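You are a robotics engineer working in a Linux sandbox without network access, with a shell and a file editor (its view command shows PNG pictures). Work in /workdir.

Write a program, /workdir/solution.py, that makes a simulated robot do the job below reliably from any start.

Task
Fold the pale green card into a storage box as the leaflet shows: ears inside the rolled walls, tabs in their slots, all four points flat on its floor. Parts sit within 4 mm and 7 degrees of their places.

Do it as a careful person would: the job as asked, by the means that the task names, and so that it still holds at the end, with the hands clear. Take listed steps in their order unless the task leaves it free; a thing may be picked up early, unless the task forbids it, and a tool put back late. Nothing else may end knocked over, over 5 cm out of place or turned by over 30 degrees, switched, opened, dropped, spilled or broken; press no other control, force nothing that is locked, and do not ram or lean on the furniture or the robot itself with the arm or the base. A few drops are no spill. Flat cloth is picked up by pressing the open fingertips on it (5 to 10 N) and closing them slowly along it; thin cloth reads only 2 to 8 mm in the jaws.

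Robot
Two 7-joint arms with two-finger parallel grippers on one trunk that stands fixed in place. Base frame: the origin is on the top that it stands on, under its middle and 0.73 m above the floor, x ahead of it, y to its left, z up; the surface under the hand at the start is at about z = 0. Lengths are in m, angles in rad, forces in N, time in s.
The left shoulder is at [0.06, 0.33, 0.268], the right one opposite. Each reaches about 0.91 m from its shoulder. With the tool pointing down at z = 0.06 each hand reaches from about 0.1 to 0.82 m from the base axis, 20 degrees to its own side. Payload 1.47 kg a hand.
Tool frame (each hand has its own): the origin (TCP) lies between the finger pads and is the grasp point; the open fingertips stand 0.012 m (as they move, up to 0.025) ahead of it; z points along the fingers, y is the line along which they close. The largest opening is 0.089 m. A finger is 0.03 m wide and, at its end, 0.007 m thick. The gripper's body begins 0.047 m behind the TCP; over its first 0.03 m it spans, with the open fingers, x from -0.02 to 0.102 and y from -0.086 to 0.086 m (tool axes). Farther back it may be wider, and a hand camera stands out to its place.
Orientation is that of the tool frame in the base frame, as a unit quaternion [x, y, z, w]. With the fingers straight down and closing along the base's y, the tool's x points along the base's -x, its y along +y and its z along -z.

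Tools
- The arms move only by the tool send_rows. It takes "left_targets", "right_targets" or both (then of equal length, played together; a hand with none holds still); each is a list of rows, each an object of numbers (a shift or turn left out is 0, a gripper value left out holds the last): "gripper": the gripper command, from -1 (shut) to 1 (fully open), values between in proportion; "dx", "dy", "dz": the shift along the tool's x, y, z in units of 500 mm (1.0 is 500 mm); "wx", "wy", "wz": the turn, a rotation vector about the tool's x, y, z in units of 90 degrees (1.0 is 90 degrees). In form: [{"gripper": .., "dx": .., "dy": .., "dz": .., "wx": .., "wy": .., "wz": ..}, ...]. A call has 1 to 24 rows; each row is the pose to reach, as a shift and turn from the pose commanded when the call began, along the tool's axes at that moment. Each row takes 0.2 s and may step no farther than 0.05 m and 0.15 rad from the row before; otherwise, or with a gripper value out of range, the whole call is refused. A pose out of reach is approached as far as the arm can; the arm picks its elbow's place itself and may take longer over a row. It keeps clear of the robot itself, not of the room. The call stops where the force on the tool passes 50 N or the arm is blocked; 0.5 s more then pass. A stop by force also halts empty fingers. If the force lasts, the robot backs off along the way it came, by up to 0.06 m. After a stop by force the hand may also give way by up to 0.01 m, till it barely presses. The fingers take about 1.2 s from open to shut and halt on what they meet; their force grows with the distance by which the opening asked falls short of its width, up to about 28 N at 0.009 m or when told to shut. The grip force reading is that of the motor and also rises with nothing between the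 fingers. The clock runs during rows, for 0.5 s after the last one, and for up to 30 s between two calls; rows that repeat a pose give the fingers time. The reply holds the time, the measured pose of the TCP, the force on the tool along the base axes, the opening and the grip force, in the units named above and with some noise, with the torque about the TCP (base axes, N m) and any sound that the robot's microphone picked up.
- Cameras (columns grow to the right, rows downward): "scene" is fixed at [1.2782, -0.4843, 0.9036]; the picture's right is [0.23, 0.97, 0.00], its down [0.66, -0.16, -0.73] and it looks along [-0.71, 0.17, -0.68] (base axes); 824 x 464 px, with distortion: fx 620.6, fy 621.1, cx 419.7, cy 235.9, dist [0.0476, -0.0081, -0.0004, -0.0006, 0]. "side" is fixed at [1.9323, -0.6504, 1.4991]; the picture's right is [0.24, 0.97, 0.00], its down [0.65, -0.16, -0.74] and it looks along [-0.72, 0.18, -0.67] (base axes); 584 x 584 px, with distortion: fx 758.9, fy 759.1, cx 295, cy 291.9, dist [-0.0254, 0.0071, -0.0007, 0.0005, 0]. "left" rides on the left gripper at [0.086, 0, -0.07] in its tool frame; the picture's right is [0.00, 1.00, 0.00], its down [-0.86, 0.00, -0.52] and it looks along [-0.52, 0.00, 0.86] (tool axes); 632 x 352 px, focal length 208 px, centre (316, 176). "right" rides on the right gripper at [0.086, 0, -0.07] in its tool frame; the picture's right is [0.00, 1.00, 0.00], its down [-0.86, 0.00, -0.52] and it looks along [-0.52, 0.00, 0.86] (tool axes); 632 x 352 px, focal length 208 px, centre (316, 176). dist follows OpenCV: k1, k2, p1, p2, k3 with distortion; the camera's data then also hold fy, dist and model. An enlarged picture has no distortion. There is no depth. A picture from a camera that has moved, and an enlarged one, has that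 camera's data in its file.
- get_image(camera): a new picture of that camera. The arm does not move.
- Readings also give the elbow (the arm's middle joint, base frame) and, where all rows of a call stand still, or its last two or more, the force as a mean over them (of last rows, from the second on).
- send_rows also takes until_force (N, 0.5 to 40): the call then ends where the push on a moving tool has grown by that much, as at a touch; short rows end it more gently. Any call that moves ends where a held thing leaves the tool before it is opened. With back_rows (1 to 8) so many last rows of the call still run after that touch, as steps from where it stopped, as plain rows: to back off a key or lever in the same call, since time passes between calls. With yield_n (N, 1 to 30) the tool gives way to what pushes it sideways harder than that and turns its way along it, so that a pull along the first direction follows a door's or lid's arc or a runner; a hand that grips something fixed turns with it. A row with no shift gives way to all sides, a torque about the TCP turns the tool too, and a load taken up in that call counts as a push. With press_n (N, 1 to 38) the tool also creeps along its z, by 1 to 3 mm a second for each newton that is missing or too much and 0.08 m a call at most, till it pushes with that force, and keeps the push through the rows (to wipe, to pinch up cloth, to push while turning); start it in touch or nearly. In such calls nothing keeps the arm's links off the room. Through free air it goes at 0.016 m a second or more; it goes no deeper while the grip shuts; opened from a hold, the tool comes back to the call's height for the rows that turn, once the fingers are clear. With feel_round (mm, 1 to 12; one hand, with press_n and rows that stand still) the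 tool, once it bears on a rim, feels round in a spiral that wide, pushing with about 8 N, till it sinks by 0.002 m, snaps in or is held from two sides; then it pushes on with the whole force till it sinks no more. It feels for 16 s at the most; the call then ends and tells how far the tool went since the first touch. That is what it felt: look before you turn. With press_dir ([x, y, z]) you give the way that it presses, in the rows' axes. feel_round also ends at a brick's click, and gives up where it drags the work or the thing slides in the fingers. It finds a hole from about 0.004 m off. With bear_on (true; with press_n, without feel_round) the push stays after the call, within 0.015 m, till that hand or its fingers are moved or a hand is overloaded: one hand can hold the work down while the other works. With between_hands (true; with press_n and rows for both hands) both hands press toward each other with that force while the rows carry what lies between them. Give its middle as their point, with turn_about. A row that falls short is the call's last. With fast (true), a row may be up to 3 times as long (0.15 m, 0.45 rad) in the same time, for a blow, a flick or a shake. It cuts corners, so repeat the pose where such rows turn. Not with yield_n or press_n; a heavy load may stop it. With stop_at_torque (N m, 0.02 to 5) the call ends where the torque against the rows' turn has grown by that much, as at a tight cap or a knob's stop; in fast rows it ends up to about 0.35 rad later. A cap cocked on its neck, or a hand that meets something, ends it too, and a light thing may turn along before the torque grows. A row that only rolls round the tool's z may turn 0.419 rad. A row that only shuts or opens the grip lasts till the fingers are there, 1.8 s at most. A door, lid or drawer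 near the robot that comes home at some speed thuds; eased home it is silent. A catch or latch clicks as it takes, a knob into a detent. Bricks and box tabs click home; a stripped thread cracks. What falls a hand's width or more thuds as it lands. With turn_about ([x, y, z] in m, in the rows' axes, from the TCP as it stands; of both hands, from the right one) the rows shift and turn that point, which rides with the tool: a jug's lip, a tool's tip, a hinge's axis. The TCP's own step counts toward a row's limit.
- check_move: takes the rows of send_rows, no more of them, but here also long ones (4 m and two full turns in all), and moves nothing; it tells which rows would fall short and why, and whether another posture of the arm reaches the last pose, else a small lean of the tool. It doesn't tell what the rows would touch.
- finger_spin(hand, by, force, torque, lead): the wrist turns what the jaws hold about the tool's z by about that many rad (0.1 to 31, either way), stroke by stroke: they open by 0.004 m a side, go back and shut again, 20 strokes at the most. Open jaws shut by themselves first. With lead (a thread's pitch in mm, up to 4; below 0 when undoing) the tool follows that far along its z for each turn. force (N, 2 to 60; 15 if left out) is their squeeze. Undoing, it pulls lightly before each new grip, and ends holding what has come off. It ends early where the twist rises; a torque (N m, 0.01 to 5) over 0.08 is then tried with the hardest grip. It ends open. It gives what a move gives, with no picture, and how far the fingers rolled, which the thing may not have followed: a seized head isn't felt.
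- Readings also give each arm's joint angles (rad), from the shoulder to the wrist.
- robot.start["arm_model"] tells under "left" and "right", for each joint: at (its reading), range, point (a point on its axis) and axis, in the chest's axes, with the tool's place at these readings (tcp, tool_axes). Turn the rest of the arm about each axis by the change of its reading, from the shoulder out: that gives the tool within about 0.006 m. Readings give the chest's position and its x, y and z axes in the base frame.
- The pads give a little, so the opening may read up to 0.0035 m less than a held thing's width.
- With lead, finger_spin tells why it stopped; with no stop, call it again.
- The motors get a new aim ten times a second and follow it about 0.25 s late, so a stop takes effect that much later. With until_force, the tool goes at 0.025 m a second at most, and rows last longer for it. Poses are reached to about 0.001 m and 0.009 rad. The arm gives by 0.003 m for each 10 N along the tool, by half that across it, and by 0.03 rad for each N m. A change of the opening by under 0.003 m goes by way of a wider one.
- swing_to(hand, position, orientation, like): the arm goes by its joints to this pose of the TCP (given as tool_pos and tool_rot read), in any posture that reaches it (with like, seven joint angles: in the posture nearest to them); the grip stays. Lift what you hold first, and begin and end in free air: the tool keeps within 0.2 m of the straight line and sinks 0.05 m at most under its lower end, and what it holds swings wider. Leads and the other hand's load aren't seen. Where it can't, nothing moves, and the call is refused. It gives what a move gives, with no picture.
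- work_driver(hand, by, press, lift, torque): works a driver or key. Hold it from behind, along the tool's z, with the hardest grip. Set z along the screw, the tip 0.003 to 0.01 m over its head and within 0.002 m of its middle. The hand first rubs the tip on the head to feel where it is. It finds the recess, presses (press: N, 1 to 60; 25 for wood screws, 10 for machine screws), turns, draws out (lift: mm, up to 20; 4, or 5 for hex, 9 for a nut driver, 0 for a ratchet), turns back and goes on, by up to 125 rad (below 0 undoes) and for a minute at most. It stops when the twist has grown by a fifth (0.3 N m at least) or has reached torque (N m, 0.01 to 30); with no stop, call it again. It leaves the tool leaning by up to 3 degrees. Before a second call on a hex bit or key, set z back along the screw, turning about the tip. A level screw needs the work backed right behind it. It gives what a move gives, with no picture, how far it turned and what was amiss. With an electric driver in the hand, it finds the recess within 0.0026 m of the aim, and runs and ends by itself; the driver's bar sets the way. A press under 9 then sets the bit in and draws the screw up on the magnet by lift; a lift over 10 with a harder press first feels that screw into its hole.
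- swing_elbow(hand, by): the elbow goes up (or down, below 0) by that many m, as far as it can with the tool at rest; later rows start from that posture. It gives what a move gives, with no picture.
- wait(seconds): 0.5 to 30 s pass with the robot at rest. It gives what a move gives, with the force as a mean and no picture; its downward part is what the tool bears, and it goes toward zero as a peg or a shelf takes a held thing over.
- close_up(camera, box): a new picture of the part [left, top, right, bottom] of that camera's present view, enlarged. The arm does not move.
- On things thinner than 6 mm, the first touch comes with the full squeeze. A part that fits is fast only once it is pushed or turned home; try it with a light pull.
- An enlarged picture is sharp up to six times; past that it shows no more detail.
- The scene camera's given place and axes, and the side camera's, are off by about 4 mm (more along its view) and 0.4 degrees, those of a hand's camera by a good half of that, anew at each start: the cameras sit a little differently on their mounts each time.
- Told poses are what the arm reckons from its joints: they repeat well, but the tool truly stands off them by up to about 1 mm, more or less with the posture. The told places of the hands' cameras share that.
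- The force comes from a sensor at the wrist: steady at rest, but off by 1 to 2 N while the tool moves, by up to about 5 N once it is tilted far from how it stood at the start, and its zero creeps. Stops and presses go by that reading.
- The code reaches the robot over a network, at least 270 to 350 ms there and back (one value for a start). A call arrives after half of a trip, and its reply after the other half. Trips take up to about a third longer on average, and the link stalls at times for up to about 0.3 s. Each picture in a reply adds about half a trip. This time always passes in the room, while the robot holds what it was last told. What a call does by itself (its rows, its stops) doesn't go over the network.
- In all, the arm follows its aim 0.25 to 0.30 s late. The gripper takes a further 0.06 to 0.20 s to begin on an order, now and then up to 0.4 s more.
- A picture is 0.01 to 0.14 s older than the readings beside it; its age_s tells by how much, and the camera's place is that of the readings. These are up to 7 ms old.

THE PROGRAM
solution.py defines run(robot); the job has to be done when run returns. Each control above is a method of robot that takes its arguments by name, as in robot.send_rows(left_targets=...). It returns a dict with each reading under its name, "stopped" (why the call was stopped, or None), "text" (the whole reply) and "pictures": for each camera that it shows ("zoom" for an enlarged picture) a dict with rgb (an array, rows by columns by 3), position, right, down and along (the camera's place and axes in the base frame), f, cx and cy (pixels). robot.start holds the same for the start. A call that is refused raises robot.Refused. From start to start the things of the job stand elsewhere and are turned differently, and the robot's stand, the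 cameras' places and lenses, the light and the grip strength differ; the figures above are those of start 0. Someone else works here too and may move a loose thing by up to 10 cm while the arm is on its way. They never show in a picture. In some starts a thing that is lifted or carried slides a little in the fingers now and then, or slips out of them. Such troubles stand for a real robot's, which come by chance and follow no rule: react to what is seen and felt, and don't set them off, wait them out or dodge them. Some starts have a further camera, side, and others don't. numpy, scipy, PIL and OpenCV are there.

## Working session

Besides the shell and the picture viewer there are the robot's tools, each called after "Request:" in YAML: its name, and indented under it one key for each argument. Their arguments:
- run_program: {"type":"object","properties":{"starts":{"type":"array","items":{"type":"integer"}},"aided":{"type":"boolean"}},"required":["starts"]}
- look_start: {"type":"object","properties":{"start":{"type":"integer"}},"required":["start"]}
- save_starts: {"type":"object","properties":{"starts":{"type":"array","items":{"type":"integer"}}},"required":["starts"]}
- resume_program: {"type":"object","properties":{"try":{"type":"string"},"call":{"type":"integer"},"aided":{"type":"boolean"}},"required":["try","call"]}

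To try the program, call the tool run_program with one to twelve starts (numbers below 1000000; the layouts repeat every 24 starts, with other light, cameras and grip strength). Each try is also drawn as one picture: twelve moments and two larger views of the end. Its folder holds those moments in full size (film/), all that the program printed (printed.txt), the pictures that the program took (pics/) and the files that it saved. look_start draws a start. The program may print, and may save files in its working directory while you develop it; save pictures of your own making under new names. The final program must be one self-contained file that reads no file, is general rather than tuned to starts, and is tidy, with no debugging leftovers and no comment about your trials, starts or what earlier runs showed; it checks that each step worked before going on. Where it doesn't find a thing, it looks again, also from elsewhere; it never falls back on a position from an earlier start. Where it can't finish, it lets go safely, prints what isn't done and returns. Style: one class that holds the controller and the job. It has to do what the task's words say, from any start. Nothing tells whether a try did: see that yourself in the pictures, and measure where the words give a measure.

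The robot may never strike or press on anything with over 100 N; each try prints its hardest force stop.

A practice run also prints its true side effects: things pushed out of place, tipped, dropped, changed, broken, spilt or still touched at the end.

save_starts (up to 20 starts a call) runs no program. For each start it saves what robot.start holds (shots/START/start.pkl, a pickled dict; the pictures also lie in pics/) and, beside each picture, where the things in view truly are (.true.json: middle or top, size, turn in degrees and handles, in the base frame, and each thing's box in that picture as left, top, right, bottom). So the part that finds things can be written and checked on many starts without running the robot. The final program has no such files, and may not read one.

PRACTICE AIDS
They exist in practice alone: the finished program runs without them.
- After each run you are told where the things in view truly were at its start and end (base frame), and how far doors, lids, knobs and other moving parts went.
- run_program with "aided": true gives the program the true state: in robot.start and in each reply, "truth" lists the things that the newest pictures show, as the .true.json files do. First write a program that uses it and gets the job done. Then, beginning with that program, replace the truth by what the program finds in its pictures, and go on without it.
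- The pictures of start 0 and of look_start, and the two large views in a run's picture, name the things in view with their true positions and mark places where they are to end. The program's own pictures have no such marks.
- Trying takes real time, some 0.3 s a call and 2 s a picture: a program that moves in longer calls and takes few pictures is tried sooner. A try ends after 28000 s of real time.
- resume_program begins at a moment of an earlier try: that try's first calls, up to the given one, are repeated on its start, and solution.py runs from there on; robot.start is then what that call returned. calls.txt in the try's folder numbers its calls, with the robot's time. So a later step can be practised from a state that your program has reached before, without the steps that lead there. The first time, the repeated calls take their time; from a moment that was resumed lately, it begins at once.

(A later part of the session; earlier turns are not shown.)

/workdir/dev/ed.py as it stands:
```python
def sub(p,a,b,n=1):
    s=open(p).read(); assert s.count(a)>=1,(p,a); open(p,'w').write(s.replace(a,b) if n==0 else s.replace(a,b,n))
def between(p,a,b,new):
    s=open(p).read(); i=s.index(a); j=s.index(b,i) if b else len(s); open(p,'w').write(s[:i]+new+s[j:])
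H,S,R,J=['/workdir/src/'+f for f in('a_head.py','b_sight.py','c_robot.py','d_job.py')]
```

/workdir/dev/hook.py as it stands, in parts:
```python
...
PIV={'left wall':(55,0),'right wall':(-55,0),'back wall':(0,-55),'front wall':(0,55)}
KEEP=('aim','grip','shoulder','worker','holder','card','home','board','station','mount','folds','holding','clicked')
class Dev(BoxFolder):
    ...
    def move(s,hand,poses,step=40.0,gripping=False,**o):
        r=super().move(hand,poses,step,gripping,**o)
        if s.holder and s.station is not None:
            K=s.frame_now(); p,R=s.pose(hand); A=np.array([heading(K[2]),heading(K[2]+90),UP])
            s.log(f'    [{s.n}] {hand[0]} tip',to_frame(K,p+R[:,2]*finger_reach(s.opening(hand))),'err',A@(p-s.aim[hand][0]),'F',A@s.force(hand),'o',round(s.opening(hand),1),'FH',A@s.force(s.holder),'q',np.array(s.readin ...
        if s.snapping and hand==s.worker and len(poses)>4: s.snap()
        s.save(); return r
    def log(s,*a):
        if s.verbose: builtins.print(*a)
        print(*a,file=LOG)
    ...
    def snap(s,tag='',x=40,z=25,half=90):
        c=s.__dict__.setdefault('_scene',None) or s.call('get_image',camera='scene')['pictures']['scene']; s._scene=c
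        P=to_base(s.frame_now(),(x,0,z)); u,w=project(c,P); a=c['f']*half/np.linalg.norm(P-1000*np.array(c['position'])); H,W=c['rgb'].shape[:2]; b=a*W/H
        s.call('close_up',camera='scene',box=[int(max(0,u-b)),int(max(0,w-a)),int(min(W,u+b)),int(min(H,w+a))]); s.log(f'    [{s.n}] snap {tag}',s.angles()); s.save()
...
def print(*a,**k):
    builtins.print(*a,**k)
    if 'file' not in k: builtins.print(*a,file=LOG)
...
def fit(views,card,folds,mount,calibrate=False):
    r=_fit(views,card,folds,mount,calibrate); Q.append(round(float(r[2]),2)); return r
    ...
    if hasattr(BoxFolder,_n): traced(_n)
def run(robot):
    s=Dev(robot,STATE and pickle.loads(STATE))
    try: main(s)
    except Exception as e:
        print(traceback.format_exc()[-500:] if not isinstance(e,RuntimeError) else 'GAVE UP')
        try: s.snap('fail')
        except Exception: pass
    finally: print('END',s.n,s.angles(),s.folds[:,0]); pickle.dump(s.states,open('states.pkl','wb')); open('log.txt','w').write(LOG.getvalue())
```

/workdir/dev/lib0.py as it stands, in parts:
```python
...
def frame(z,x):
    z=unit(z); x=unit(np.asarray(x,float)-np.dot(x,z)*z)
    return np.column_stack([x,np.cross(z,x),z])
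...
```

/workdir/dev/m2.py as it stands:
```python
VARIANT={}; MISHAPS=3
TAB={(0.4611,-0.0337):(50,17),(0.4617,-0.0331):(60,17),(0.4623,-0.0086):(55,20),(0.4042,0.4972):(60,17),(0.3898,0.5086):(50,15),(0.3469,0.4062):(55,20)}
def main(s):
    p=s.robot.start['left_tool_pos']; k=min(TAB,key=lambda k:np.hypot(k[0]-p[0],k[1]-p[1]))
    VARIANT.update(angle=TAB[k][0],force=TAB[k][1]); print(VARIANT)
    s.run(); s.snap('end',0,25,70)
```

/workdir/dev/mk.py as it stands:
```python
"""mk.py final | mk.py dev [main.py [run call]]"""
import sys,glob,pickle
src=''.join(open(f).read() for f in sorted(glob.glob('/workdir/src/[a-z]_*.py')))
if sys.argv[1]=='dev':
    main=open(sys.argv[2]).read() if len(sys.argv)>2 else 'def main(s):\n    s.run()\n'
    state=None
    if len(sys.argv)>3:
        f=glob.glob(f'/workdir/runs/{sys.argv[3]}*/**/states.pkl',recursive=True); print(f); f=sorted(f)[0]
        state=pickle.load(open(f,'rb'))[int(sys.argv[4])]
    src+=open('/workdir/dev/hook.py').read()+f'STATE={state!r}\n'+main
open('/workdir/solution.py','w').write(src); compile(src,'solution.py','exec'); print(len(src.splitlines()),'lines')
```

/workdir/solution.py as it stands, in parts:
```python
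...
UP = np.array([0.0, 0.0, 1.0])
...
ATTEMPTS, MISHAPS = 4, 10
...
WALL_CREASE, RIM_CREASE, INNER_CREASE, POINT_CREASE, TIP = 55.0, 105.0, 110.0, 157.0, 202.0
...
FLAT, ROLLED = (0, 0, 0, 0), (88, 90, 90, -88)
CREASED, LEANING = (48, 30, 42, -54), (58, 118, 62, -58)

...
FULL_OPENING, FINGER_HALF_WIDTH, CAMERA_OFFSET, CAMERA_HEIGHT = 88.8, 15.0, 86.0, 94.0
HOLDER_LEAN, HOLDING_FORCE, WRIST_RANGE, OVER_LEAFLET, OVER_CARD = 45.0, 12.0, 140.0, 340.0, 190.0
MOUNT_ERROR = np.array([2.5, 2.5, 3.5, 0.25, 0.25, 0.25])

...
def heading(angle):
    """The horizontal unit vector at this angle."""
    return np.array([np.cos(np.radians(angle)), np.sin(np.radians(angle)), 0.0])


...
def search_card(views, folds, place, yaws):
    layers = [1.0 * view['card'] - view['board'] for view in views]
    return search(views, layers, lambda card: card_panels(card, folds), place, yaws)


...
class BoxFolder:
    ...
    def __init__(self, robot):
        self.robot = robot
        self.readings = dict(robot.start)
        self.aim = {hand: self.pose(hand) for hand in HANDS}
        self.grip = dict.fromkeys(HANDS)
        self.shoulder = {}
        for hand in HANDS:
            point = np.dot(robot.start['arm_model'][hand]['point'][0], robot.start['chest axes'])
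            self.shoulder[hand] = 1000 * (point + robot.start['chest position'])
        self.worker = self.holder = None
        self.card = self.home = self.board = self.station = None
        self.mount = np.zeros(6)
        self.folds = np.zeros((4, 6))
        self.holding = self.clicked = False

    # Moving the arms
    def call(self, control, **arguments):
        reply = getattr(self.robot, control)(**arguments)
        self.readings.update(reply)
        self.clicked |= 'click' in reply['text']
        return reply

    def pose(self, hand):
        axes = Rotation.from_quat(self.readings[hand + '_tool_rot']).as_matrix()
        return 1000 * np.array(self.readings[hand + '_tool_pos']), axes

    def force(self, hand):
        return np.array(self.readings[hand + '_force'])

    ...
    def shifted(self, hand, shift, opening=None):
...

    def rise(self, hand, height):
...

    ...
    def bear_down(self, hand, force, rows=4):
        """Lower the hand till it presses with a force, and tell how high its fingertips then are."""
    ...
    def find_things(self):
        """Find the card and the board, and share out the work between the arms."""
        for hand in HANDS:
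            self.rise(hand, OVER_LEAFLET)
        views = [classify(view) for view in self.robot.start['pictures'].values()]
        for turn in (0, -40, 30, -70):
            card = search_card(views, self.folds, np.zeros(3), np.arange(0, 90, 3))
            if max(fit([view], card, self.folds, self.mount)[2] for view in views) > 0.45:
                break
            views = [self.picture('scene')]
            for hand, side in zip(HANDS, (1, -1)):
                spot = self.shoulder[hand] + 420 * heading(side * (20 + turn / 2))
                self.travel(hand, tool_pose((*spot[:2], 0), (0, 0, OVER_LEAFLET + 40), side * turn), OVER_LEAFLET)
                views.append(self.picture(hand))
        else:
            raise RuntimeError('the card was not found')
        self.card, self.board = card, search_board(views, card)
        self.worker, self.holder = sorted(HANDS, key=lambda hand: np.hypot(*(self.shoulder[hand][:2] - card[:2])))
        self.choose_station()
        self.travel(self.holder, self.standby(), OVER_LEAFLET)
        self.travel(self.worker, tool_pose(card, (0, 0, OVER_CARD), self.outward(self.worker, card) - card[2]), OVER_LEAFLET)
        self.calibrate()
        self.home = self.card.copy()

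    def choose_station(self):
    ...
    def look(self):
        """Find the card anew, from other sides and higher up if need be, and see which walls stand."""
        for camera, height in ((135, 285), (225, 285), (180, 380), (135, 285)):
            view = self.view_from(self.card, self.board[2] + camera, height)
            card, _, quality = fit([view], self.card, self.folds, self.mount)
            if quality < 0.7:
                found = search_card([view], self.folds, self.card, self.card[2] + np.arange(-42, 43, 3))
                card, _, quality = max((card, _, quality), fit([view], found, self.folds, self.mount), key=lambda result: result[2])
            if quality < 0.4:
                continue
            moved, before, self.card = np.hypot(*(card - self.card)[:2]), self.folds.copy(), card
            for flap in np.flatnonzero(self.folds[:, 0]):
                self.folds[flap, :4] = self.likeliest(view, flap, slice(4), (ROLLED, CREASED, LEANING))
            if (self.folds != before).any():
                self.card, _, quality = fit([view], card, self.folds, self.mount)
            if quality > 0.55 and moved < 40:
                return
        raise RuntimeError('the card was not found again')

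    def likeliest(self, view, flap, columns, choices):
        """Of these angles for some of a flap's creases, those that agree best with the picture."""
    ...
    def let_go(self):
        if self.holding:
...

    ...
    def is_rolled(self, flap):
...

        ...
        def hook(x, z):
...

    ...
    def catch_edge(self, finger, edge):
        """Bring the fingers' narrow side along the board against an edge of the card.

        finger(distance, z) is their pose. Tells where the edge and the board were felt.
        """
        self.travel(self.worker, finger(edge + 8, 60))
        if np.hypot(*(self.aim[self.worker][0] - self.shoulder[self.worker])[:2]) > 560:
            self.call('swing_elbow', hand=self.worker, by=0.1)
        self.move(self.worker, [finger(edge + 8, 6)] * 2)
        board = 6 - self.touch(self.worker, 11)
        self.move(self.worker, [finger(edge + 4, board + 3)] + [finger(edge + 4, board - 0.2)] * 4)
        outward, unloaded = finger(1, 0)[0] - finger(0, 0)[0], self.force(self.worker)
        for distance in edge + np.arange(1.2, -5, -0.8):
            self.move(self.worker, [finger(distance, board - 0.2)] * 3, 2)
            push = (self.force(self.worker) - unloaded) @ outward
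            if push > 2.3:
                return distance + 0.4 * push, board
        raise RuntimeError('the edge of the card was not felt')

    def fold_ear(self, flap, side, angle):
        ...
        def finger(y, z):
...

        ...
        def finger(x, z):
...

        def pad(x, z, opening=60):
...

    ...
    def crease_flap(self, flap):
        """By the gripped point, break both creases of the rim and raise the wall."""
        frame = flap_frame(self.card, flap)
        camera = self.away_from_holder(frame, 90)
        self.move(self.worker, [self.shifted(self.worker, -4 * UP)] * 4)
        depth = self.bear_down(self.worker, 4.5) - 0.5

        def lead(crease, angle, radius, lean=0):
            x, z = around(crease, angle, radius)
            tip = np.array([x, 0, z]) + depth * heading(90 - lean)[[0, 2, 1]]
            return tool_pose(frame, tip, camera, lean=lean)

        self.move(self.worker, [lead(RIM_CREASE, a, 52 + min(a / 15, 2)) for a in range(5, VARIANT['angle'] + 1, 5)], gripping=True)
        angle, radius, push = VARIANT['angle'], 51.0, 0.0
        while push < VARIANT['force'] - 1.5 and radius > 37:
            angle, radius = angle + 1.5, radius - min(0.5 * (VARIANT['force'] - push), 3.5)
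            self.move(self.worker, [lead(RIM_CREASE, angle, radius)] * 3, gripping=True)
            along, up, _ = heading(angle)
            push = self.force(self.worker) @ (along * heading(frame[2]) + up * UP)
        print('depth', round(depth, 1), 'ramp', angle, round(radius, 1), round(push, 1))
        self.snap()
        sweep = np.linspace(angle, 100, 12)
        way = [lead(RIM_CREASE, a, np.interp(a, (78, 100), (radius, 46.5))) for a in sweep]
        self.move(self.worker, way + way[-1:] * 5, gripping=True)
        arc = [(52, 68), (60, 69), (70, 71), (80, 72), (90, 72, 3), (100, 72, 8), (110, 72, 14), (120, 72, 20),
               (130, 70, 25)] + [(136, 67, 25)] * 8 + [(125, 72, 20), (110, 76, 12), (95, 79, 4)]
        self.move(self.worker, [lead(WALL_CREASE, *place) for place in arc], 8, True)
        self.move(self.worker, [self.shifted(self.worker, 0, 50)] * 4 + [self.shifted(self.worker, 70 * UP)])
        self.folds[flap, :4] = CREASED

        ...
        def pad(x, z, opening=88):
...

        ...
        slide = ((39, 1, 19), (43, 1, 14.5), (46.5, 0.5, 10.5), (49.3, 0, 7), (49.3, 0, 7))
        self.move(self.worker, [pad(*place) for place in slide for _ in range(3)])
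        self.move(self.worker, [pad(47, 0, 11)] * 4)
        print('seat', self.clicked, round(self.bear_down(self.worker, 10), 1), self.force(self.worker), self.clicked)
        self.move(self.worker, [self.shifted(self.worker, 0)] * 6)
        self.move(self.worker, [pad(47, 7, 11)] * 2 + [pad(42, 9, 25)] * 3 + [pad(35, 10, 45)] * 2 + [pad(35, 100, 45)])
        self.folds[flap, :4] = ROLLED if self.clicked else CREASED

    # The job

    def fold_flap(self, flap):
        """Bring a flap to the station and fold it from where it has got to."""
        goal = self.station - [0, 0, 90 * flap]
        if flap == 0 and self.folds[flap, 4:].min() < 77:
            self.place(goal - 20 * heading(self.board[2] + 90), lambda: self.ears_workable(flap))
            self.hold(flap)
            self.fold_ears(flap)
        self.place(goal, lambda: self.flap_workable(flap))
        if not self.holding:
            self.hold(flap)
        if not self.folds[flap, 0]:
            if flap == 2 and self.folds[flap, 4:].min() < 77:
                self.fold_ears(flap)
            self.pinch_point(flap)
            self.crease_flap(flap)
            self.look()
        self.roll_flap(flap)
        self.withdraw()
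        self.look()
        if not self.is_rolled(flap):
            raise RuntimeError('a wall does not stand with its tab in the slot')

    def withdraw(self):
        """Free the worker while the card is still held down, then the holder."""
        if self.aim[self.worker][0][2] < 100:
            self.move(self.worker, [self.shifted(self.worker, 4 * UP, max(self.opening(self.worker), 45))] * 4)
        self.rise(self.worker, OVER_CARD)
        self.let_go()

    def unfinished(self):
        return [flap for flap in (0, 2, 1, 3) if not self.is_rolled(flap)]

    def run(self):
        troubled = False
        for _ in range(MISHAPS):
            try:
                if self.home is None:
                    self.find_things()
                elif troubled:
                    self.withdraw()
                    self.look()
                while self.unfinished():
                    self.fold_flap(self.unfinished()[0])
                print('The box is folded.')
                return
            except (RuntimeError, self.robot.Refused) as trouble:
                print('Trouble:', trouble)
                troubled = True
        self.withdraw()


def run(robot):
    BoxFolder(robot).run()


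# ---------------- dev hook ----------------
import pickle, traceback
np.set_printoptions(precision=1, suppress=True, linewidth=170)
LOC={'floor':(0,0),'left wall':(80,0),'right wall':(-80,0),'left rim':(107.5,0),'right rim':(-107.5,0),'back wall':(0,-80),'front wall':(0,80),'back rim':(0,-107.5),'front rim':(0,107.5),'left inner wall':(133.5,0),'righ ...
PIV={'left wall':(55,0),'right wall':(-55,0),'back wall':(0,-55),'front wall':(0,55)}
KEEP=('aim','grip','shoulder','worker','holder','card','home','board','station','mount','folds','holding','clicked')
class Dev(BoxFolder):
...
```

```bash
cd /workdir && cat > /tmp/e.py <<'E'
exec(open('/workdir/dev/ed.py').read())
sub(H,"CREASED, LEANING = (48, 30, 42, -54), (58, 118, 62, -58)","CREASED, LEANING, UNLATCHED = (48, 30, 42, -54), (58, 118, 62, -58), (89, 72, 102, -80)")
sub(H,"HOLDER_LEAN, HOLDING_FORCE, WRIST_RANGE, OVER_LEAFLET, OVER_CARD = 45.0, 12.0, 140.0, 340.0, 190.0\n",
"HOLDER_LEAN, WRIST_RANGE, OVER_LEAFLET, OVER_CARD = 45.0, 140.0, 340.0, 190.0\nHOLDING_FORCE, CREASING_FORCE, SEATING_FORCE = 12.0, 17.0, 17.0\n")
sub(R,"self.card = self.home = self.board = self.station = None","self.card = self.board = self.station = self.flap = None")
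sub(R,"        self.holding = self.clicked = False\n","        self.latched = set()\n        self.ready = self.holding = False\n")
sub(R,"        self.clicked |= 'click' in reply['text']\n","        if 'click' in reply['text']:\n            self.latched.add(self.flap)\n")
sub(J,"        self.home = self.card.copy()\n","        self.ready = True\n")
between(J,"            card, _, quality = fit([view], self.card, self.folds, self.mount)\n            if quality < 0.7:","            if (self.folds != before)",
'''            card, _, quality = first = fit([view], self.card, self.folds, self.mount)
            if quality < 0.7:
                found = search_card([view], self.folds, self.card, self.card[2] + np.arange(-42, 43, 3))
                card, _, quality = max(first, fit([view], found, self.folds, self.mount), key=lambda result: result[2])
            if quality < 0.4:
                continue
            moved, before, self.card = np.hypot(*(card - self.card)[:2]), self.folds.copy(), card
            for flap in np.flatnonzero(self.folds[:, 0]):
                upright = ROLLED if flap in self.latched else UNLATCHED
                self.folds[flap, :4] = self.likeliest(view, flap, slice(4), (upright, CREASED, LEANING))
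''')
sub(J,"finger(distance, z) is their pose. Tells where the edge and the board were felt.","finger(distance, z) is their pose. Tells where the edge and the board were felt.\n        An edge that stands up already gives way unfelt.")
sub(J,"        raise RuntimeError('the edge of the card was not felt')\n","        return edge, board\n")
between(J,"        self.move(self.worker, [lead(RIM_CREASE, a, 52 + min","        sweep = np.linspace",
'''        angle, radius, push = 50, 51.0, 0.0
        way = [lead(RIM_CREASE, a, 52 + min(a / 15, 2)) for a in range(5, angle + 1, 5)]
        self.move(self.worker, way, gripping=True)
        while push < CREASING_FORCE - 1.5 and radius > 37:
            angle, radius = angle + 1.5, radius - min(0.5 * (CREASING_FORCE - push), 3.5)
            self.move(self.worker, [lead(RIM_CREASE, angle, radius)] * 3, gripping=True)
            along, up, _ = heading(angle)
            push = self.force(self.worker) @ (along * heading(frame[2]) + up * UP)
''')
between(J,"        self.snap()\n        self.clicked = False","    # The job",
'''        way = ((14.5, 36, 80), (15, 33, 71), (16, 29, 62), (17.5, 25, 53),
               (21, 18, 44), (25, 12, 36), (29, 7, 30), (33, 3, 26))
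        self.move(self.worker, [pad(*place) for place in way for _ in range(2)] + [pad(35, 1, 22.5)] * 8)
        eased = 1 + np.clip(0.45 * (self.force(self.worker)[2] - 7), 0, 3)
        slide = ((39, eased, 19), (43, eased, 14.5), (46.5, eased - 0.5, 10.5), (49.3, eased - 1, 7), (49.3, 0, 7))
        self.move(self.worker, [pad(*place) for place in slide for _ in range(3)])
        for opening in (7, 11):
            self.move(self.worker, [self.shifted(self.worker, 0, opening)] * 4)
            self.bear_down(self.worker, SEATING_FORCE)
        self.move(self.worker, [self.shifted(self.worker, 0)] * 8)
        self.move(self.worker, [pad(47, 7, 11)] * 2 + [pad(42, 9, 25)] * 3 + [pad(35, 10, 45)] * 2 + [pad(35, 100, 45)])
        self.folds[flap, :4] = ROLLED if flap in self.latched else CREASED

''')
sub(J,"        goal = self.station - [0, 0, 90 * flap]\n","        self.flap, goal = flap, self.station - [0, 0, 90 * flap]\n")
between(J,"    def withdraw(self):","def run(robot):",
'''    def withdraw(self):
        """Free the worker while the card is still held down, then the holder."""
        if self.aim[self.worker][0][2] < 100:
            self.move(self.worker, [self.shifted(self.worker, 4 * UP, max(self.opening(self.worker), 45))] * 4)
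        self.rise(self.worker, OVER_CARD)
        self.let_go()

    def unfinished(self):
        return [flap for flap in (0, 2, 1, 3) if not self.is_rolled(flap)]

    def work(self):
        if self.ready:
            self.withdraw()
            self.look()
        else:
            self.find_things()
        while self.unfinished():
            self.fold_flap(self.unfinished()[0])

    def attempt(self, step):
        """Do a step and tell whether it worked."""
        try:
            step()
        except (RuntimeError, self.robot.Refused) as trouble:
            print('Trouble:', trouble)
            return False
        return True

    def run(self):
        if any(self.attempt(self.work) for _ in range(MISHAPS)):
            print('The box is folded: all four walls stand and their tabs have clicked home.')
            return
        if self.ready:
            self.attempt(self.withdraw)
        names = ['plain wall' if flap % 2 else 'eared wall' for flap in self.unfinished()]
        print('Not done:', ', '.join(names) or 'the last look at the box')


''')
K='/workdir/dev/hook.py'
sub(K,"'card','home','board','station','mount','folds','holding','clicked')","'card','ready','board','station','mount','folds','holding','latched','flap')")
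sub(K,"    def log(s,*a):","""    def bear_down(s,hand,force,rows=4):
        h=super().bear_down(hand,force,rows)
        s.log('seat' if force>8 else 'depth',round(h,1),round(s.force(hand)[2]))
        if force>8: s.snap()
        return h
    def log(s,*a):""")
sub(K,"if s.snapping and hand==s.worker and len(poses)>4: s.snap()","if s.snapping and hand==s.worker and (len(poses)>4 or step==6): s.snap()")
open('/workdir/dev/m2.py','w').write("MISHAPS=4\ndef main(s):\n    s.run(); s.snap('end',0,25,70)\n")
E
python /tmp/e.py && python dev/mk.py dev dev/m2.py && python -m pyflakes solution.py 2>/dev/null | head
```

```text
979 lines
```

Request:
run_program:
  starts: [27,29,30,31,32,33,10,35,37,43,46,47]
  aided: true

```text
start 27: the program ran to its end; ended at 931 s after 454 calls; force stops 0; side effects: none; picture: runs/055_start27/film.png
truly, at the start (base frame, m): pale green storage box middle [0.519, -0.34, 0.01], turned 178.0 degrees; storage box leaflet middle [0.339, -0.511, 0.142], turned 133.0 degrees; pale green storage box front point middle [0.524, -0.166, 0.01], turned to -0.0 degrees (shut -90.0, open 0.0); pale green storage box front inner wall middle [0.523, -0.206, 0.01], turned to -0.0 degrees (shut 90.0, open 0.0); pale green storage box right far ear middle [0.438, -0.41, 0.01], turned to -0.0 degrees (shut 90.0, open 0.0); storage box board middle [0.46, -0.397, 0.005], turned 133.0 degrees; pale green storage box right rim middle [0.412, -0.337, 0.01], turned to -0.0 degrees (shut 90.0, open 0.0); pale green storage box right inner wall middle [0.386, -0.336, 0.01], turned to -0.0 degrees (shut 90.0, open 0.0); pale green storage box right wall middle [0.439, -0.338, 0.01], turned to -0.0 degrees (shut 90.0, open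 0.0); pale green storage box back rim middle [0.516, -0.447, 0.01], turned to -0.0 degrees (shut 90.0, open 0.0); pale green storage box back wall middle [0.517, -0.42, 0.01], turned to -0.0 degrees (shut 90.0, open 0.0); pale green storage box front rim middle [0.522, -0.232, 0.01], turned to -0.0 degrees (shut 90.0, open 0.0); pale green storage box back inner wall middle [0.516, -0.474, 0.01], turned to -0.0 degrees (shut 90.0, open 0.0); pale green storage box right point middle [0.346, -0.335, 0.01], turned to -0.0 degrees (shut -90.0, open 0.0); pale green storage box back point middle [0.515, -0.514, 0.01], turned to -0.0 degrees (shut -90.0, open 0.0); pale green storage box front wall middle [0.522, -0.26, 0.01], turned to -0.0 degrees (shut 90.0, open 0.0)
truly, at the end (base frame, m): pale green storage box middle [0.453, -0.252, 0.01], turned -92.0 degrees; pale green storage box back rim middle [0.506, -0.254, 0.06], turned to 91.0 degrees (shut 90.0, open 0.0); pale green storage box right rim middle [0.451, -0.305, 0.06], turned to 93.6 degrees (shut 90.0, open 0.0); pale green storage box left rim middle [0.454, -0.198, 0.06], turned to 92.1 degrees (shut 90.0, open 0.0); pale green storage box front rim middle [0.4, -0.25, 0.06], turned to 91.8 degrees (shut 90.0, open 0.0); pale green storage box back inner wall middle [0.503, -0.254, 0.036], turned to 88.1 degrees (shut 90.0, open 0.0); pale green storage box right inner wall middle [0.451, -0.302, 0.036], turned to 85.6 degrees (shut 90.0, open 0.0); pale green storage box left inner wall middle [0.454, -0.201, 0.036], turned to 87.1 degrees (shut 90.0, open 0.0); pale green storage box front inner wall middle [0.402, -0.25, 0.036], turned to 87.4 degrees (shut 90.0, open 0.0); pale green storage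 box back wall middle [0.508, -0.254, 0.035], turned to 89.4 degrees (shut 90.0, open 0.0); pale green storage box right wall middle [0.451, -0.307, 0.035], turned to 88.7 degrees (shut 90.0, open 0.0); pale green storage box left wall middle [0.454, -0.196, 0.035], turned to 88.7 degrees (shut 90.0, open 0.0); pale green storage box front wall middle [0.397, -0.25, 0.035], turned to 89.4 degrees (shut 90.0, open 0.0); pale green storage box right far ear middle [0.504, -0.29, 0.035], turned to 89.4 degrees (shut 90.0, open 0.0); pale green storage box left near ear middle [0.507, -0.217, 0.035], turned to 89.4 degrees (shut 90.0, open 0.0); pale green storage box right near ear middle [0.398, -0.286, 0.035], turned to 89.4 degrees (shut 90.0, open 0.0)
truly, parts that move: pale green storage box front point turns from -90 (shut) to 0 (open) degrees: -0 at the start, -120.7 to 89.8 on the way, -88.1 at the end; pale green storage box front inner wall turns from 90 (shut) to 0 (open) degrees: -0 at the start, -0 to 119.4 on the way, 87.4 at the end; pale green storage box right far ear turns from 90 (shut) to 0 (open) degrees: -0 at the start, -0 to 144.7 on the way, 89.4 at the end; pale green storage box right rim turns from 90 (shut) to 0 (open) degrees: -0 at the start, -0.2 to 97.4 on the way, 93.6 at the end; pale green storage box right inner wall turns from 90 (shut) to 0 (open) degrees: -0 at the start, -0 to 97.4 on the way, 85.6 at the end; pale green storage box right wall turns from 90 (shut) to 0 (open) degrees: -0 at the start, -0.3 to 92.2 on the way, 88.7 at the end; pale green storage box back rim turns from 90 (shut) to 0 (open) degrees: -0 at the start, -0.1 to 94.3 on the way, 91 at the end; pale green storage box back wall turns from 90 (shut) to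 0 (open) degrees: -0 at the start, -0.3 to 90.5 on the way, 89.4 at the end
The box is folded: all four walls stand and their tabs have clicked home.
END 454 l:89,92,87,?,89,? r:89,94,86,?,89,89 b:89,91,88,? f:89,92,87,? [88. 88. 88. 88.]

start 29: the program ran to its end; ended at 1030 s after 507 calls; force stops 0; side effects: none; picture: runs/055_start29/film.png
truly, at the start (base frame, m): pale green storage box middle [0.525, -0.328, 0.01], turned 179.0 degrees; storage box leaflet middle [0.347, -0.502, 0.142], turned 134.0 degrees; pale green storage box front point middle [0.527, -0.154, 0.01], turned to -0.0 degrees (shut -90.0, open 0.0); pale green storage box right far ear middle [0.444, -0.399, 0.01], turned to -0.0 degrees (shut 90.0, open 0.0); pale green storage box front inner wall middle [0.526, -0.194, 0.01], turned to -0.0 degrees (shut 90.0, open 0.0); pale green storage box right point middle [0.351, -0.326, 0.01], turned to -0.0 degrees (shut -90.0, open 0.0); pale green storage box right inner wall middle [0.391, -0.326, 0.01], turned to -0.0 degrees (shut 90.0, open 0.0); pale green storage box right rim middle [0.417, -0.327, 0.01], turned to -0.0 degrees (shut 90.0, open 0.0); storage box board middle [0.466, -0.386, 0.005], turned 134.0 degrees; pale green storage box front rim middle [0.526, -0.221, 0.01], turned to -0.0 degrees (shut 90.0, open 0.0); pale green storage box right wall middle [0.445, -0.327, 0.01], turned to -0.0 degrees (shut 90.0, open 0.0); pale green storage box back inner wall middle [0.523, -0.462, 0.01], turned to -0.0 degrees (shut 90.0, open 0.0); pale green storage box back rim middle [0.523, -0.436, 0.01], turned to -0.0 degrees (shut 90.0, open 0.0); pale green storage box back point middle [0.523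, -0.502, 0.01], turned to -0.0 degrees (shut -90.0, open 0.0); pale green storage box back wall middle [0.524, -0.408, 0.01], turned to -0.0 degrees (shut 90.0, open 0.0); pale green storage box front wall middle [0.526, -0.248, 0.01], turned to -0.0 degrees (shut 90.0, open 0.0)
truly, at the end (base frame, m): pale green storage box middle [0.457, -0.229, 0.01], turned -91.0 degrees; pale green storage box back rim middle [0.51, -0.231, 0.06], turned to 92.2 degrees (shut 90.0, open 0.0); pale green storage box left rim middle [0.458, -0.176, 0.06], turned to 90.8 degrees (shut 90.0, open 0.0); pale green storage box right rim middle [0.456, -0.283, 0.06], turned to 93.5 degrees (shut 90.0, open 0.0); pale green storage box front rim middle [0.404, -0.228, 0.06], turned to 91.0 degrees (shut 90.0, open 0.0); pale green storage box left inner wall middle [0.458, -0.179, 0.036], turned to 88.4 degrees (shut 90.0, open 0.0); pale green storage box back inner wall middle [0.507, -0.231, 0.036], turned to 86.9 degrees (shut 90.0, open 0.0); pale green storage box right inner wall middle [0.456, -0.28, 0.036], turned to 85.7 degrees (shut 90.0, open 0.0); pale green storage box front inner wall middle [0.407, -0.228, 0.036], turned to 88.2 degrees (shut 90.0, open 0.0); pale green storage box back wall middle [0.512, -0.231, 0.035], turned to 89.4 degrees (shut 90.0, open 0.0); pale green storage box left wall middle [0.458, -0.174, 0.035], turned to 88.6 degrees (shut 90.0, open 0.0); pale green storage box right wall middle [0.456, -0.285, 0.035], turned to 88.6 degrees (shut 90.0, open 0.0); pale green storage box front wall middle [0.402, -0.228, 0.035], turned to 89.4 degrees (shut 90.0, open 0.0); pale green storage box left near ear middle [0.511, -0.194, 0.035], turned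 to 89.4 degrees (shut 90.0, open 0.0); pale green storage box right far ear middle [0.509, -0.267, 0.035], turned to 89.4 degrees (shut 90.0, open 0.0); pale green storage box left far ear middle [0.405, -0.192, 0.035], turned to 89.4 degrees (shut 90.0, open 0.0)
truly, parts that move: pale green storage box front point turns from -90 (shut) to 0 (open) degrees: -0 at the start, -123.3 to 90.2 on the way, -88 at the end; pale green storage box right far ear turns from 90 (shut) to 0 (open) degrees: -0 at the start, -0 to 139.4 on the way, 89.4 at the end; pale green storage box front inner wall turns from 90 (shut) to 0 (open) degrees: -0 at the start, -0.1 to 116 on the way, 88.2 at the end; pale green storage box right point turns from -90 (shut) to 0 (open) degrees: -0 at the start, -123.8 to 90.2 on the way, -87.5 at the end; pale green storage box right inner wall turns from 90 (shut) to 0 (open) degrees: -0 at the start, -0 to 98.5 on the way, 85.7 at the end; pale green storage box right rim turns from 90 (shut) to 0 (open) degrees: -0 at the start, -0.1 to 97 on the way, 93.5 at the end; pale green storage box front rim turns from 90 (shut) to 0 (open) degrees: -0 at the start, -0.1 to 96.2 on the way, 91 at the end; pale green storage box right wall turns from 90 (shut) to 0 (open) degrees: -0 at the start, -0.3 to 92.2 on the way, 88.6 at the end
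The box is folded: all four walls stand and their tabs have clicked home.
END 507 l:89,91,88,?,89,89 r:89,94,86,?,?,89 b:89,92,87,? f:89,91,88,? [88. 88. 88. 88.]

start 30: the program ran to its end; ended at 893 s after 435 calls; force stops 0; side effects: none; picture: runs/055_start30/film.png
truly, at the start (base frame, m): pale green storage box middle [0.514, -0.325, 0.01], turned -177.0 degrees; storage box leaflet middle [0.348, -0.511, 0.142], turned 138.0 degrees; pale green storage box front point middle [0.504, -0.152, 0.01], turned to -0.0 degrees (shut -90.0, open 0.0); pale green storage box back point middle [0.524, -0.499, 0.01], turned to -0.0 degrees (shut -90.0, open 0.0); pale green storage box right far ear middle [0.439, -0.402, 0.01], turned to -0.0 degrees (shut 90.0, open 0.0); pale green storage box back inner wall middle [0.521, -0.459, 0.01], turned to -0.0 degrees (shut 90.0, open 0.0); pale green storage box back rim middle [0.52, -0.433, 0.01], turned to -0.0 degrees (shut 90.0, open 0.0); pale green storage box front inner wall middle [0.506, -0.192, 0.01], turned to -0.0 degrees (shut 90.0, open 0.0); storage box board middle [0.459, -0.387, 0.005], turned 138.0 degrees; pale green storage box back wall middle [0.518, -0.405, 0.01], turned to -0.0 degrees (shut 90.0, open 0.0); pale green storage box front rim middle [0.508, -0.218, 0.01], turned to -0.0 degrees (shut 90.0, open 0.0); pale green storage box right inner wall middle [0.38, -0.333, 0.01], turned to -0.0 degrees (shut 90.0, open 0.0); pale green storage box right near ear middle [0.43, -0.258, 0.01], turned to -0.0 degrees (shut 90.0, open 0.0); pale green storage box right rim middle [0.406, -0.332, 0.01], turned to -0.0 degrees (shut 90.0, open 0.0); pale green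 storage box right point middle [0.34, -0.335, 0.01], turned to -0.0 degrees (shut -90.0, open 0.0); pale green storage box right wall middle [0.434, -0.33, 0.01], turned to -0.0 degrees (shut 90.0, open 0.0)
truly, at the end (base frame, m): pale green storage box middle [0.436, -0.238, 0.01], turned -88.0 degrees; pale green storage box back rim middle [0.489, -0.236, 0.06], turned to 92.7 degrees (shut 90.0, open 0.0); pale green storage box right rim middle [0.439, -0.292, 0.06], turned to 92.5 degrees (shut 90.0, open 0.0); pale green storage box left rim middle [0.434, -0.184, 0.06], turned to 92.4 degrees (shut 90.0, open 0.0); pale green storage box front rim middle [0.383, -0.24, 0.06], turned to 91.0 degrees (shut 90.0, open 0.0); pale green storage box back inner wall middle [0.487, -0.236, 0.036], turned to 86.5 degrees (shut 90.0, open 0.0); pale green storage box right inner wall middle [0.439, -0.288, 0.036], turned to 86.7 degrees (shut 90.0, open 0.0); pale green storage box left inner wall middle [0.434, -0.188, 0.036], turned to 86.8 degrees (shut 90.0, open 0.0); pale green storage box front inner wall middle [0.386, -0.24, 0.036], turned to 88.2 degrees (shut 90.0, open 0.0); pale green storage box back wall middle [0.492, -0.236, 0.035], turned to 89.4 degrees (shut 90.0, open 0.0); pale green storage box right wall middle [0.439, -0.294, 0.035], turned to 88.7 degrees (shut 90.0, open 0.0); pale green storage box left wall middle [0.434, -0.183, 0.035], turned to 88.7 degrees (shut 90.0, open 0.0); pale green storage box front wall middle [0.381, -0.24, 0.035], turned to 89.4 degrees (shut 90.0, open 0.0); pale green storage box right far ear middle [0.491, -0.272, 0.035], turned to 89.4 degrees (shut 90.0, open 0.0); pale green storage box left near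 ear middle [0.488, -0.2, 0.035], turned to 89.4 degrees (shut 90.0, open 0.0); pale green storage box right near ear middle [0.385, -0.277, 0.035], turned to 89.4 degrees (shut 90.0, open 0.0)
truly, parts that move: pale green storage box front point turns from -90 (shut) to 0 (open) degrees: -0 at the start, -121.9 to 90.2 on the way, -88 at the end; pale green storage box back point turns from -90 (shut) to 0 (open) degrees: -0 at the start, -123.5 to 89.8 on the way, -88.2 at the end; pale green storage box right far ear turns from 90 (shut) to 0 (open) degrees: -0 at the start, -0 to 138.7 on the way, 89.4 at the end; pale green storage box back inner wall turns from 90 (shut) to 0 (open) degrees: -0 at the start, -0.1 to 117.8 on the way, 86.5 at the end; pale green storage box back rim turns from 90 (shut) to 0 (open) degrees: -0 at the start, -0.1 to 94.2 on the way, 92.7 at the end; pale green storage box front inner wall turns from 90 (shut) to 0 (open) degrees: -0 at the start, -0.1 to 113.5 on the way, 88.2 at the end; pale green storage box back wall turns from 90 (shut) to 0 (open) degrees: -0 at the start, -0.3 to 90.2 on the way, 89.4 at the end; pale green storage box front rim turns from 90 (shut) to 0 (open) degrees: -0 at the start, -0.2 to 96.5 on the way, 91 at the end
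The box is folded: all four walls stand and their tabs have clicked home.
END 435 l:89,92,87,?,89,? r:89,92,87,?,89,89 b:89,93,86,? f:89,91,88,? [88. 88. 88. 88.]

start 31: the program ran to its end; ended at 982 s after 462 calls; force stops 0; side effects: none; picture: runs/055_start31/film.png
truly, at the start (base frame, m): pale green storage box middle [0.515, -0.316, 0.01], turned -176.0 degrees; storage box leaflet middle [0.353, -0.505, 0.142], turned 139.0 degrees; pale green storage box front point middle [0.502, -0.143, 0.01], turned to -0.0 degrees (shut -90.0, open 0.0); pale green storage box front inner wall middle [0.505, -0.182, 0.01], turned to -0.0 degrees (shut 90.0, open 0.0); pale green storage box right near ear middle [0.431, -0.25, 0.01], turned to -0.0 degrees (shut 90.0, open 0.0); pale green storage box front rim middle [0.507, -0.209, 0.01], turned to -0.0 degrees (shut 90.0, open 0.0); pale green storage box front wall middle [0.509, -0.236, 0.01], turned to -0.0 degrees (shut 90.0, open 0.0); pale green storage box right far ear middle [0.442, -0.394, 0.01], turned to -0.0 degrees (shut 90.0, open 0.0); pale green storage box right point middle [0.342, -0.329, 0.01], turned to -0.0 degrees (shut -90.0, open 0.0); pale green storage box right inner wall middle [0.382, -0.326, 0.01], turned to -0.0 degrees (shut 90.0, open 0.0); storage box board middle [0.462, -0.379, 0.005], turned 139.0 degrees; pale green storage box back point middle [0.528, -0.489, 0.01], turned to -0.0 degrees (shut -90.0, open 0.0); pale green storage box right rim middle [0.408, -0.324, 0.01], turned to -0.0 degrees (shut 90.0, open 0.0); pale green storage box back inner wall middle [0.525, -0.449, 0.01], turned to -0.0 degrees (shut 90.0, open 0.0); pale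 green storage box back rim middle [0.523, -0.423, 0.01], turned to -0.0 degrees (shut 90.0, open 0.0); pale green storage box right wall middle [0.435, -0.322, 0.01], turned to -0.0 degrees (shut 90.0, open 0.0)
truly, at the end (base frame, m): pale green storage box middle [0.436, -0.23, 0.01], turned -86.0 degrees; pale green storage box back rim middle [0.489, -0.226, 0.06], turned to 92.6 degrees (shut 90.0, open 0.0); pale green storage box right rim middle [0.44, -0.283, 0.06], turned to 92.1 degrees (shut 90.0, open 0.0); pale green storage box left rim middle [0.432, -0.177, 0.06], turned to 91.6 degrees (shut 90.0, open 0.0); pale green storage box front rim middle [0.383, -0.234, 0.06], turned to 91.7 degrees (shut 90.0, open 0.0); pale green storage box right inner wall middle [0.44, -0.28, 0.036], turned to 87.0 degrees (shut 90.0, open 0.0); pale green storage box back inner wall middle [0.486, -0.226, 0.036], turned to 86.5 degrees (shut 90.0, open 0.0); pale green storage box left inner wall middle [0.432, -0.18, 0.036], turned to 87.6 degrees (shut 90.0, open 0.0); pale green storage box front inner wall middle [0.386, -0.234, 0.036], turned to 87.5 degrees (shut 90.0, open 0.0); pale green storage box back wall middle [0.491, -0.226, 0.035], turned to 89.4 degrees (shut 90.0, open 0.0); pale green storage box right wall middle [0.44, -0.285, 0.035], turned to 88.8 degrees (shut 90.0, open 0.0); pale green storage box left wall middle [0.432, -0.175, 0.035], turned to 88.8 degrees (shut 90.0, open 0.0); pale green storage box front wall middle [0.381, -0.234, 0.035], turned to 89.4 degrees (shut 90.0, open 0.0); pale green storage box right far ear middle [0.491, -0.262, 0.035], turned to 89.4 degrees (shut 90.0, open 0.0); pale green storage box left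 near ear middle [0.486, -0.19, 0.035], turned to 89.4 degrees (shut 90.0, open 0.0); pale green storage box right near ear middle [0.386, -0.27, 0.035], turned to 89.4 degrees (shut 90.0, open 0.0)
truly, parts that move: pale green storage box front point turns from -90 (shut) to 0 (open) degrees: -0 at the start, -123.2 to 89.6 on the way, -88.1 at the end; pale green storage box front inner wall turns from 90 (shut) to 0 (open) degrees: -0 at the start, -0.1 to 119.2 on the way, 87.5 at the end; pale green storage box right near ear turns from 90 (shut) to 0 (open) degrees: -0 at the start, -0.1 to 143.5 on the way, 89.4 at the end; pale green storage box front rim turns from 90 (shut) to 0 (open) degrees: -0 at the start, -0.1 to 96.3 on the way, 91.7 at the end; pale green storage box front wall turns from 90 (shut) to 0 (open) degrees: -0 at the start, -0.3 to 90.5 on the way, 89.4 at the end; pale green storage box right far ear turns from 90 (shut) to 0 (open) degrees: -0 at the start, -0 to 143.5 on the way, 89.4 at the end; pale green storage box right point turns from -90 (shut) to 0 (open) degrees: -0 at the start, -123.7 to 89.9 on the way, -87.5 at the end; pale green storage box right inner wall turns from 90 (shut) to 0 (open) degrees: -0 at the start, -0 to 95.4 on the way, 87 at the end
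The box is folded: all four walls stand and their tabs have clicked home.
END 462 l:89,92,88,?,89,? r:89,92,87,?,89,89 b:89,93,86,? f:89,92,88,? [88. 88. 88. 88.]

start 32: the program ran to its end; ended at 988 s after 483 calls; force stops 0; side effects: none; picture: runs/055_start32/film.png
truly, at the start (base frame, m): pale green storage box middle [0.525, -0.328, 0.01], turned -178.0 degrees; storage box leaflet middle [0.356, -0.511, 0.142], turned 137.0 degrees; pale green storage box front point middle [0.518, -0.155, 0.01], turned to -0.0 degrees (shut -90.0, open 0.0); pale green storage box right far ear middle [0.448, -0.403, 0.01], turned to -0.0 degrees (shut 90.0, open 0.0); pale green storage box back point middle [0.532, -0.502, 0.01], turned to -0.0 degrees (shut -90.0, open 0.0); pale green storage box back inner wall middle [0.53, -0.462, 0.01], turned to -0.0 degrees (shut 90.0, open 0.0); pale green storage box front inner wall middle [0.52, -0.195, 0.01], turned to -0.0 degrees (shut 90.0, open 0.0); pale green storage box back rim middle [0.529, -0.436, 0.01], turned to -0.0 degrees (shut 90.0, open 0.0); storage box board middle [0.469, -0.389, 0.005], turned 137.0 degrees; pale green storage box back wall middle [0.528, -0.409, 0.01], turned to -0.0 degrees (shut 90.0, open 0.0); pale green storage box front rim middle [0.521, -0.221, 0.01], turned to -0.0 degrees (shut 90.0, open 0.0); pale green storage box right inner wall middle [0.391, -0.334, 0.01], turned to -0.0 degrees (shut 90.0, open 0.0); pale green storage box right rim middle [0.418, -0.333, 0.01], turned to -0.0 degrees (shut 90.0, open 0.0); pale green storage box right wall middle [0.445, -0.332, 0.01], turned to -0.0 degrees (shut 90.0, open 0.0); pale green storage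 box right point middle [0.351, -0.335, 0.01], turned to -0.0 degrees (shut -90.0, open 0.0); pale green storage box front wall middle [0.522, -0.248, 0.01], turned to -0.0 degrees (shut 90.0, open 0.0)
truly, at the end (base frame, m): pale green storage box middle [0.454, -0.238, 0.01], turned -88.0 degrees; pale green storage box back rim middle [0.507, -0.236, 0.06], turned to 92.7 degrees (shut 90.0, open 0.0); pale green storage box left rim middle [0.452, -0.185, 0.06], turned to 92.2 degrees (shut 90.0, open 0.0); pale green storage box front rim middle [0.401, -0.24, 0.06], turned to 90.7 degrees (shut 90.0, open 0.0); pale green storage box right rim middle [0.456, -0.292, 0.06], turned to 93.4 degrees (shut 90.0, open 0.0); pale green storage box left inner wall middle [0.452, -0.188, 0.036], turned to 87.0 degrees (shut 90.0, open 0.0); pale green storage box back inner wall middle [0.504, -0.236, 0.036], turned to 86.5 degrees (shut 90.0, open 0.0); pale green storage box front inner wall middle [0.404, -0.24, 0.036], turned to 88.5 degrees (shut 90.0, open 0.0); pale green storage box right inner wall middle [0.456, -0.289, 0.036], turned to 85.7 degrees (shut 90.0, open 0.0); pale green storage box back wall middle [0.509, -0.236, 0.035], turned to 89.4 degrees (shut 90.0, open 0.0); pale green storage box left wall middle [0.452, -0.183, 0.035], turned to 88.6 degrees (shut 90.0, open 0.0); pale green storage box front wall middle [0.399, -0.24, 0.035], turned to 89.4 degrees (shut 90.0, open 0.0); pale green storage box right wall middle [0.456, -0.294, 0.035], turned to 88.9 degrees (shut 90.0, open 0.0); pale green storage box left near ear middle [0.505, -0.2, 0.035], turned to 89.4 degrees (shut 90.0, open 0.0); pale green storage box left far ear middle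 [0.4, -0.204, 0.035], turned to 89.4 degrees (shut 90.0, open 0.0); pale green storage box right far ear middle [0.508, -0.272, 0.035], turned to 89.4 degrees (shut 90.0, open 0.0)
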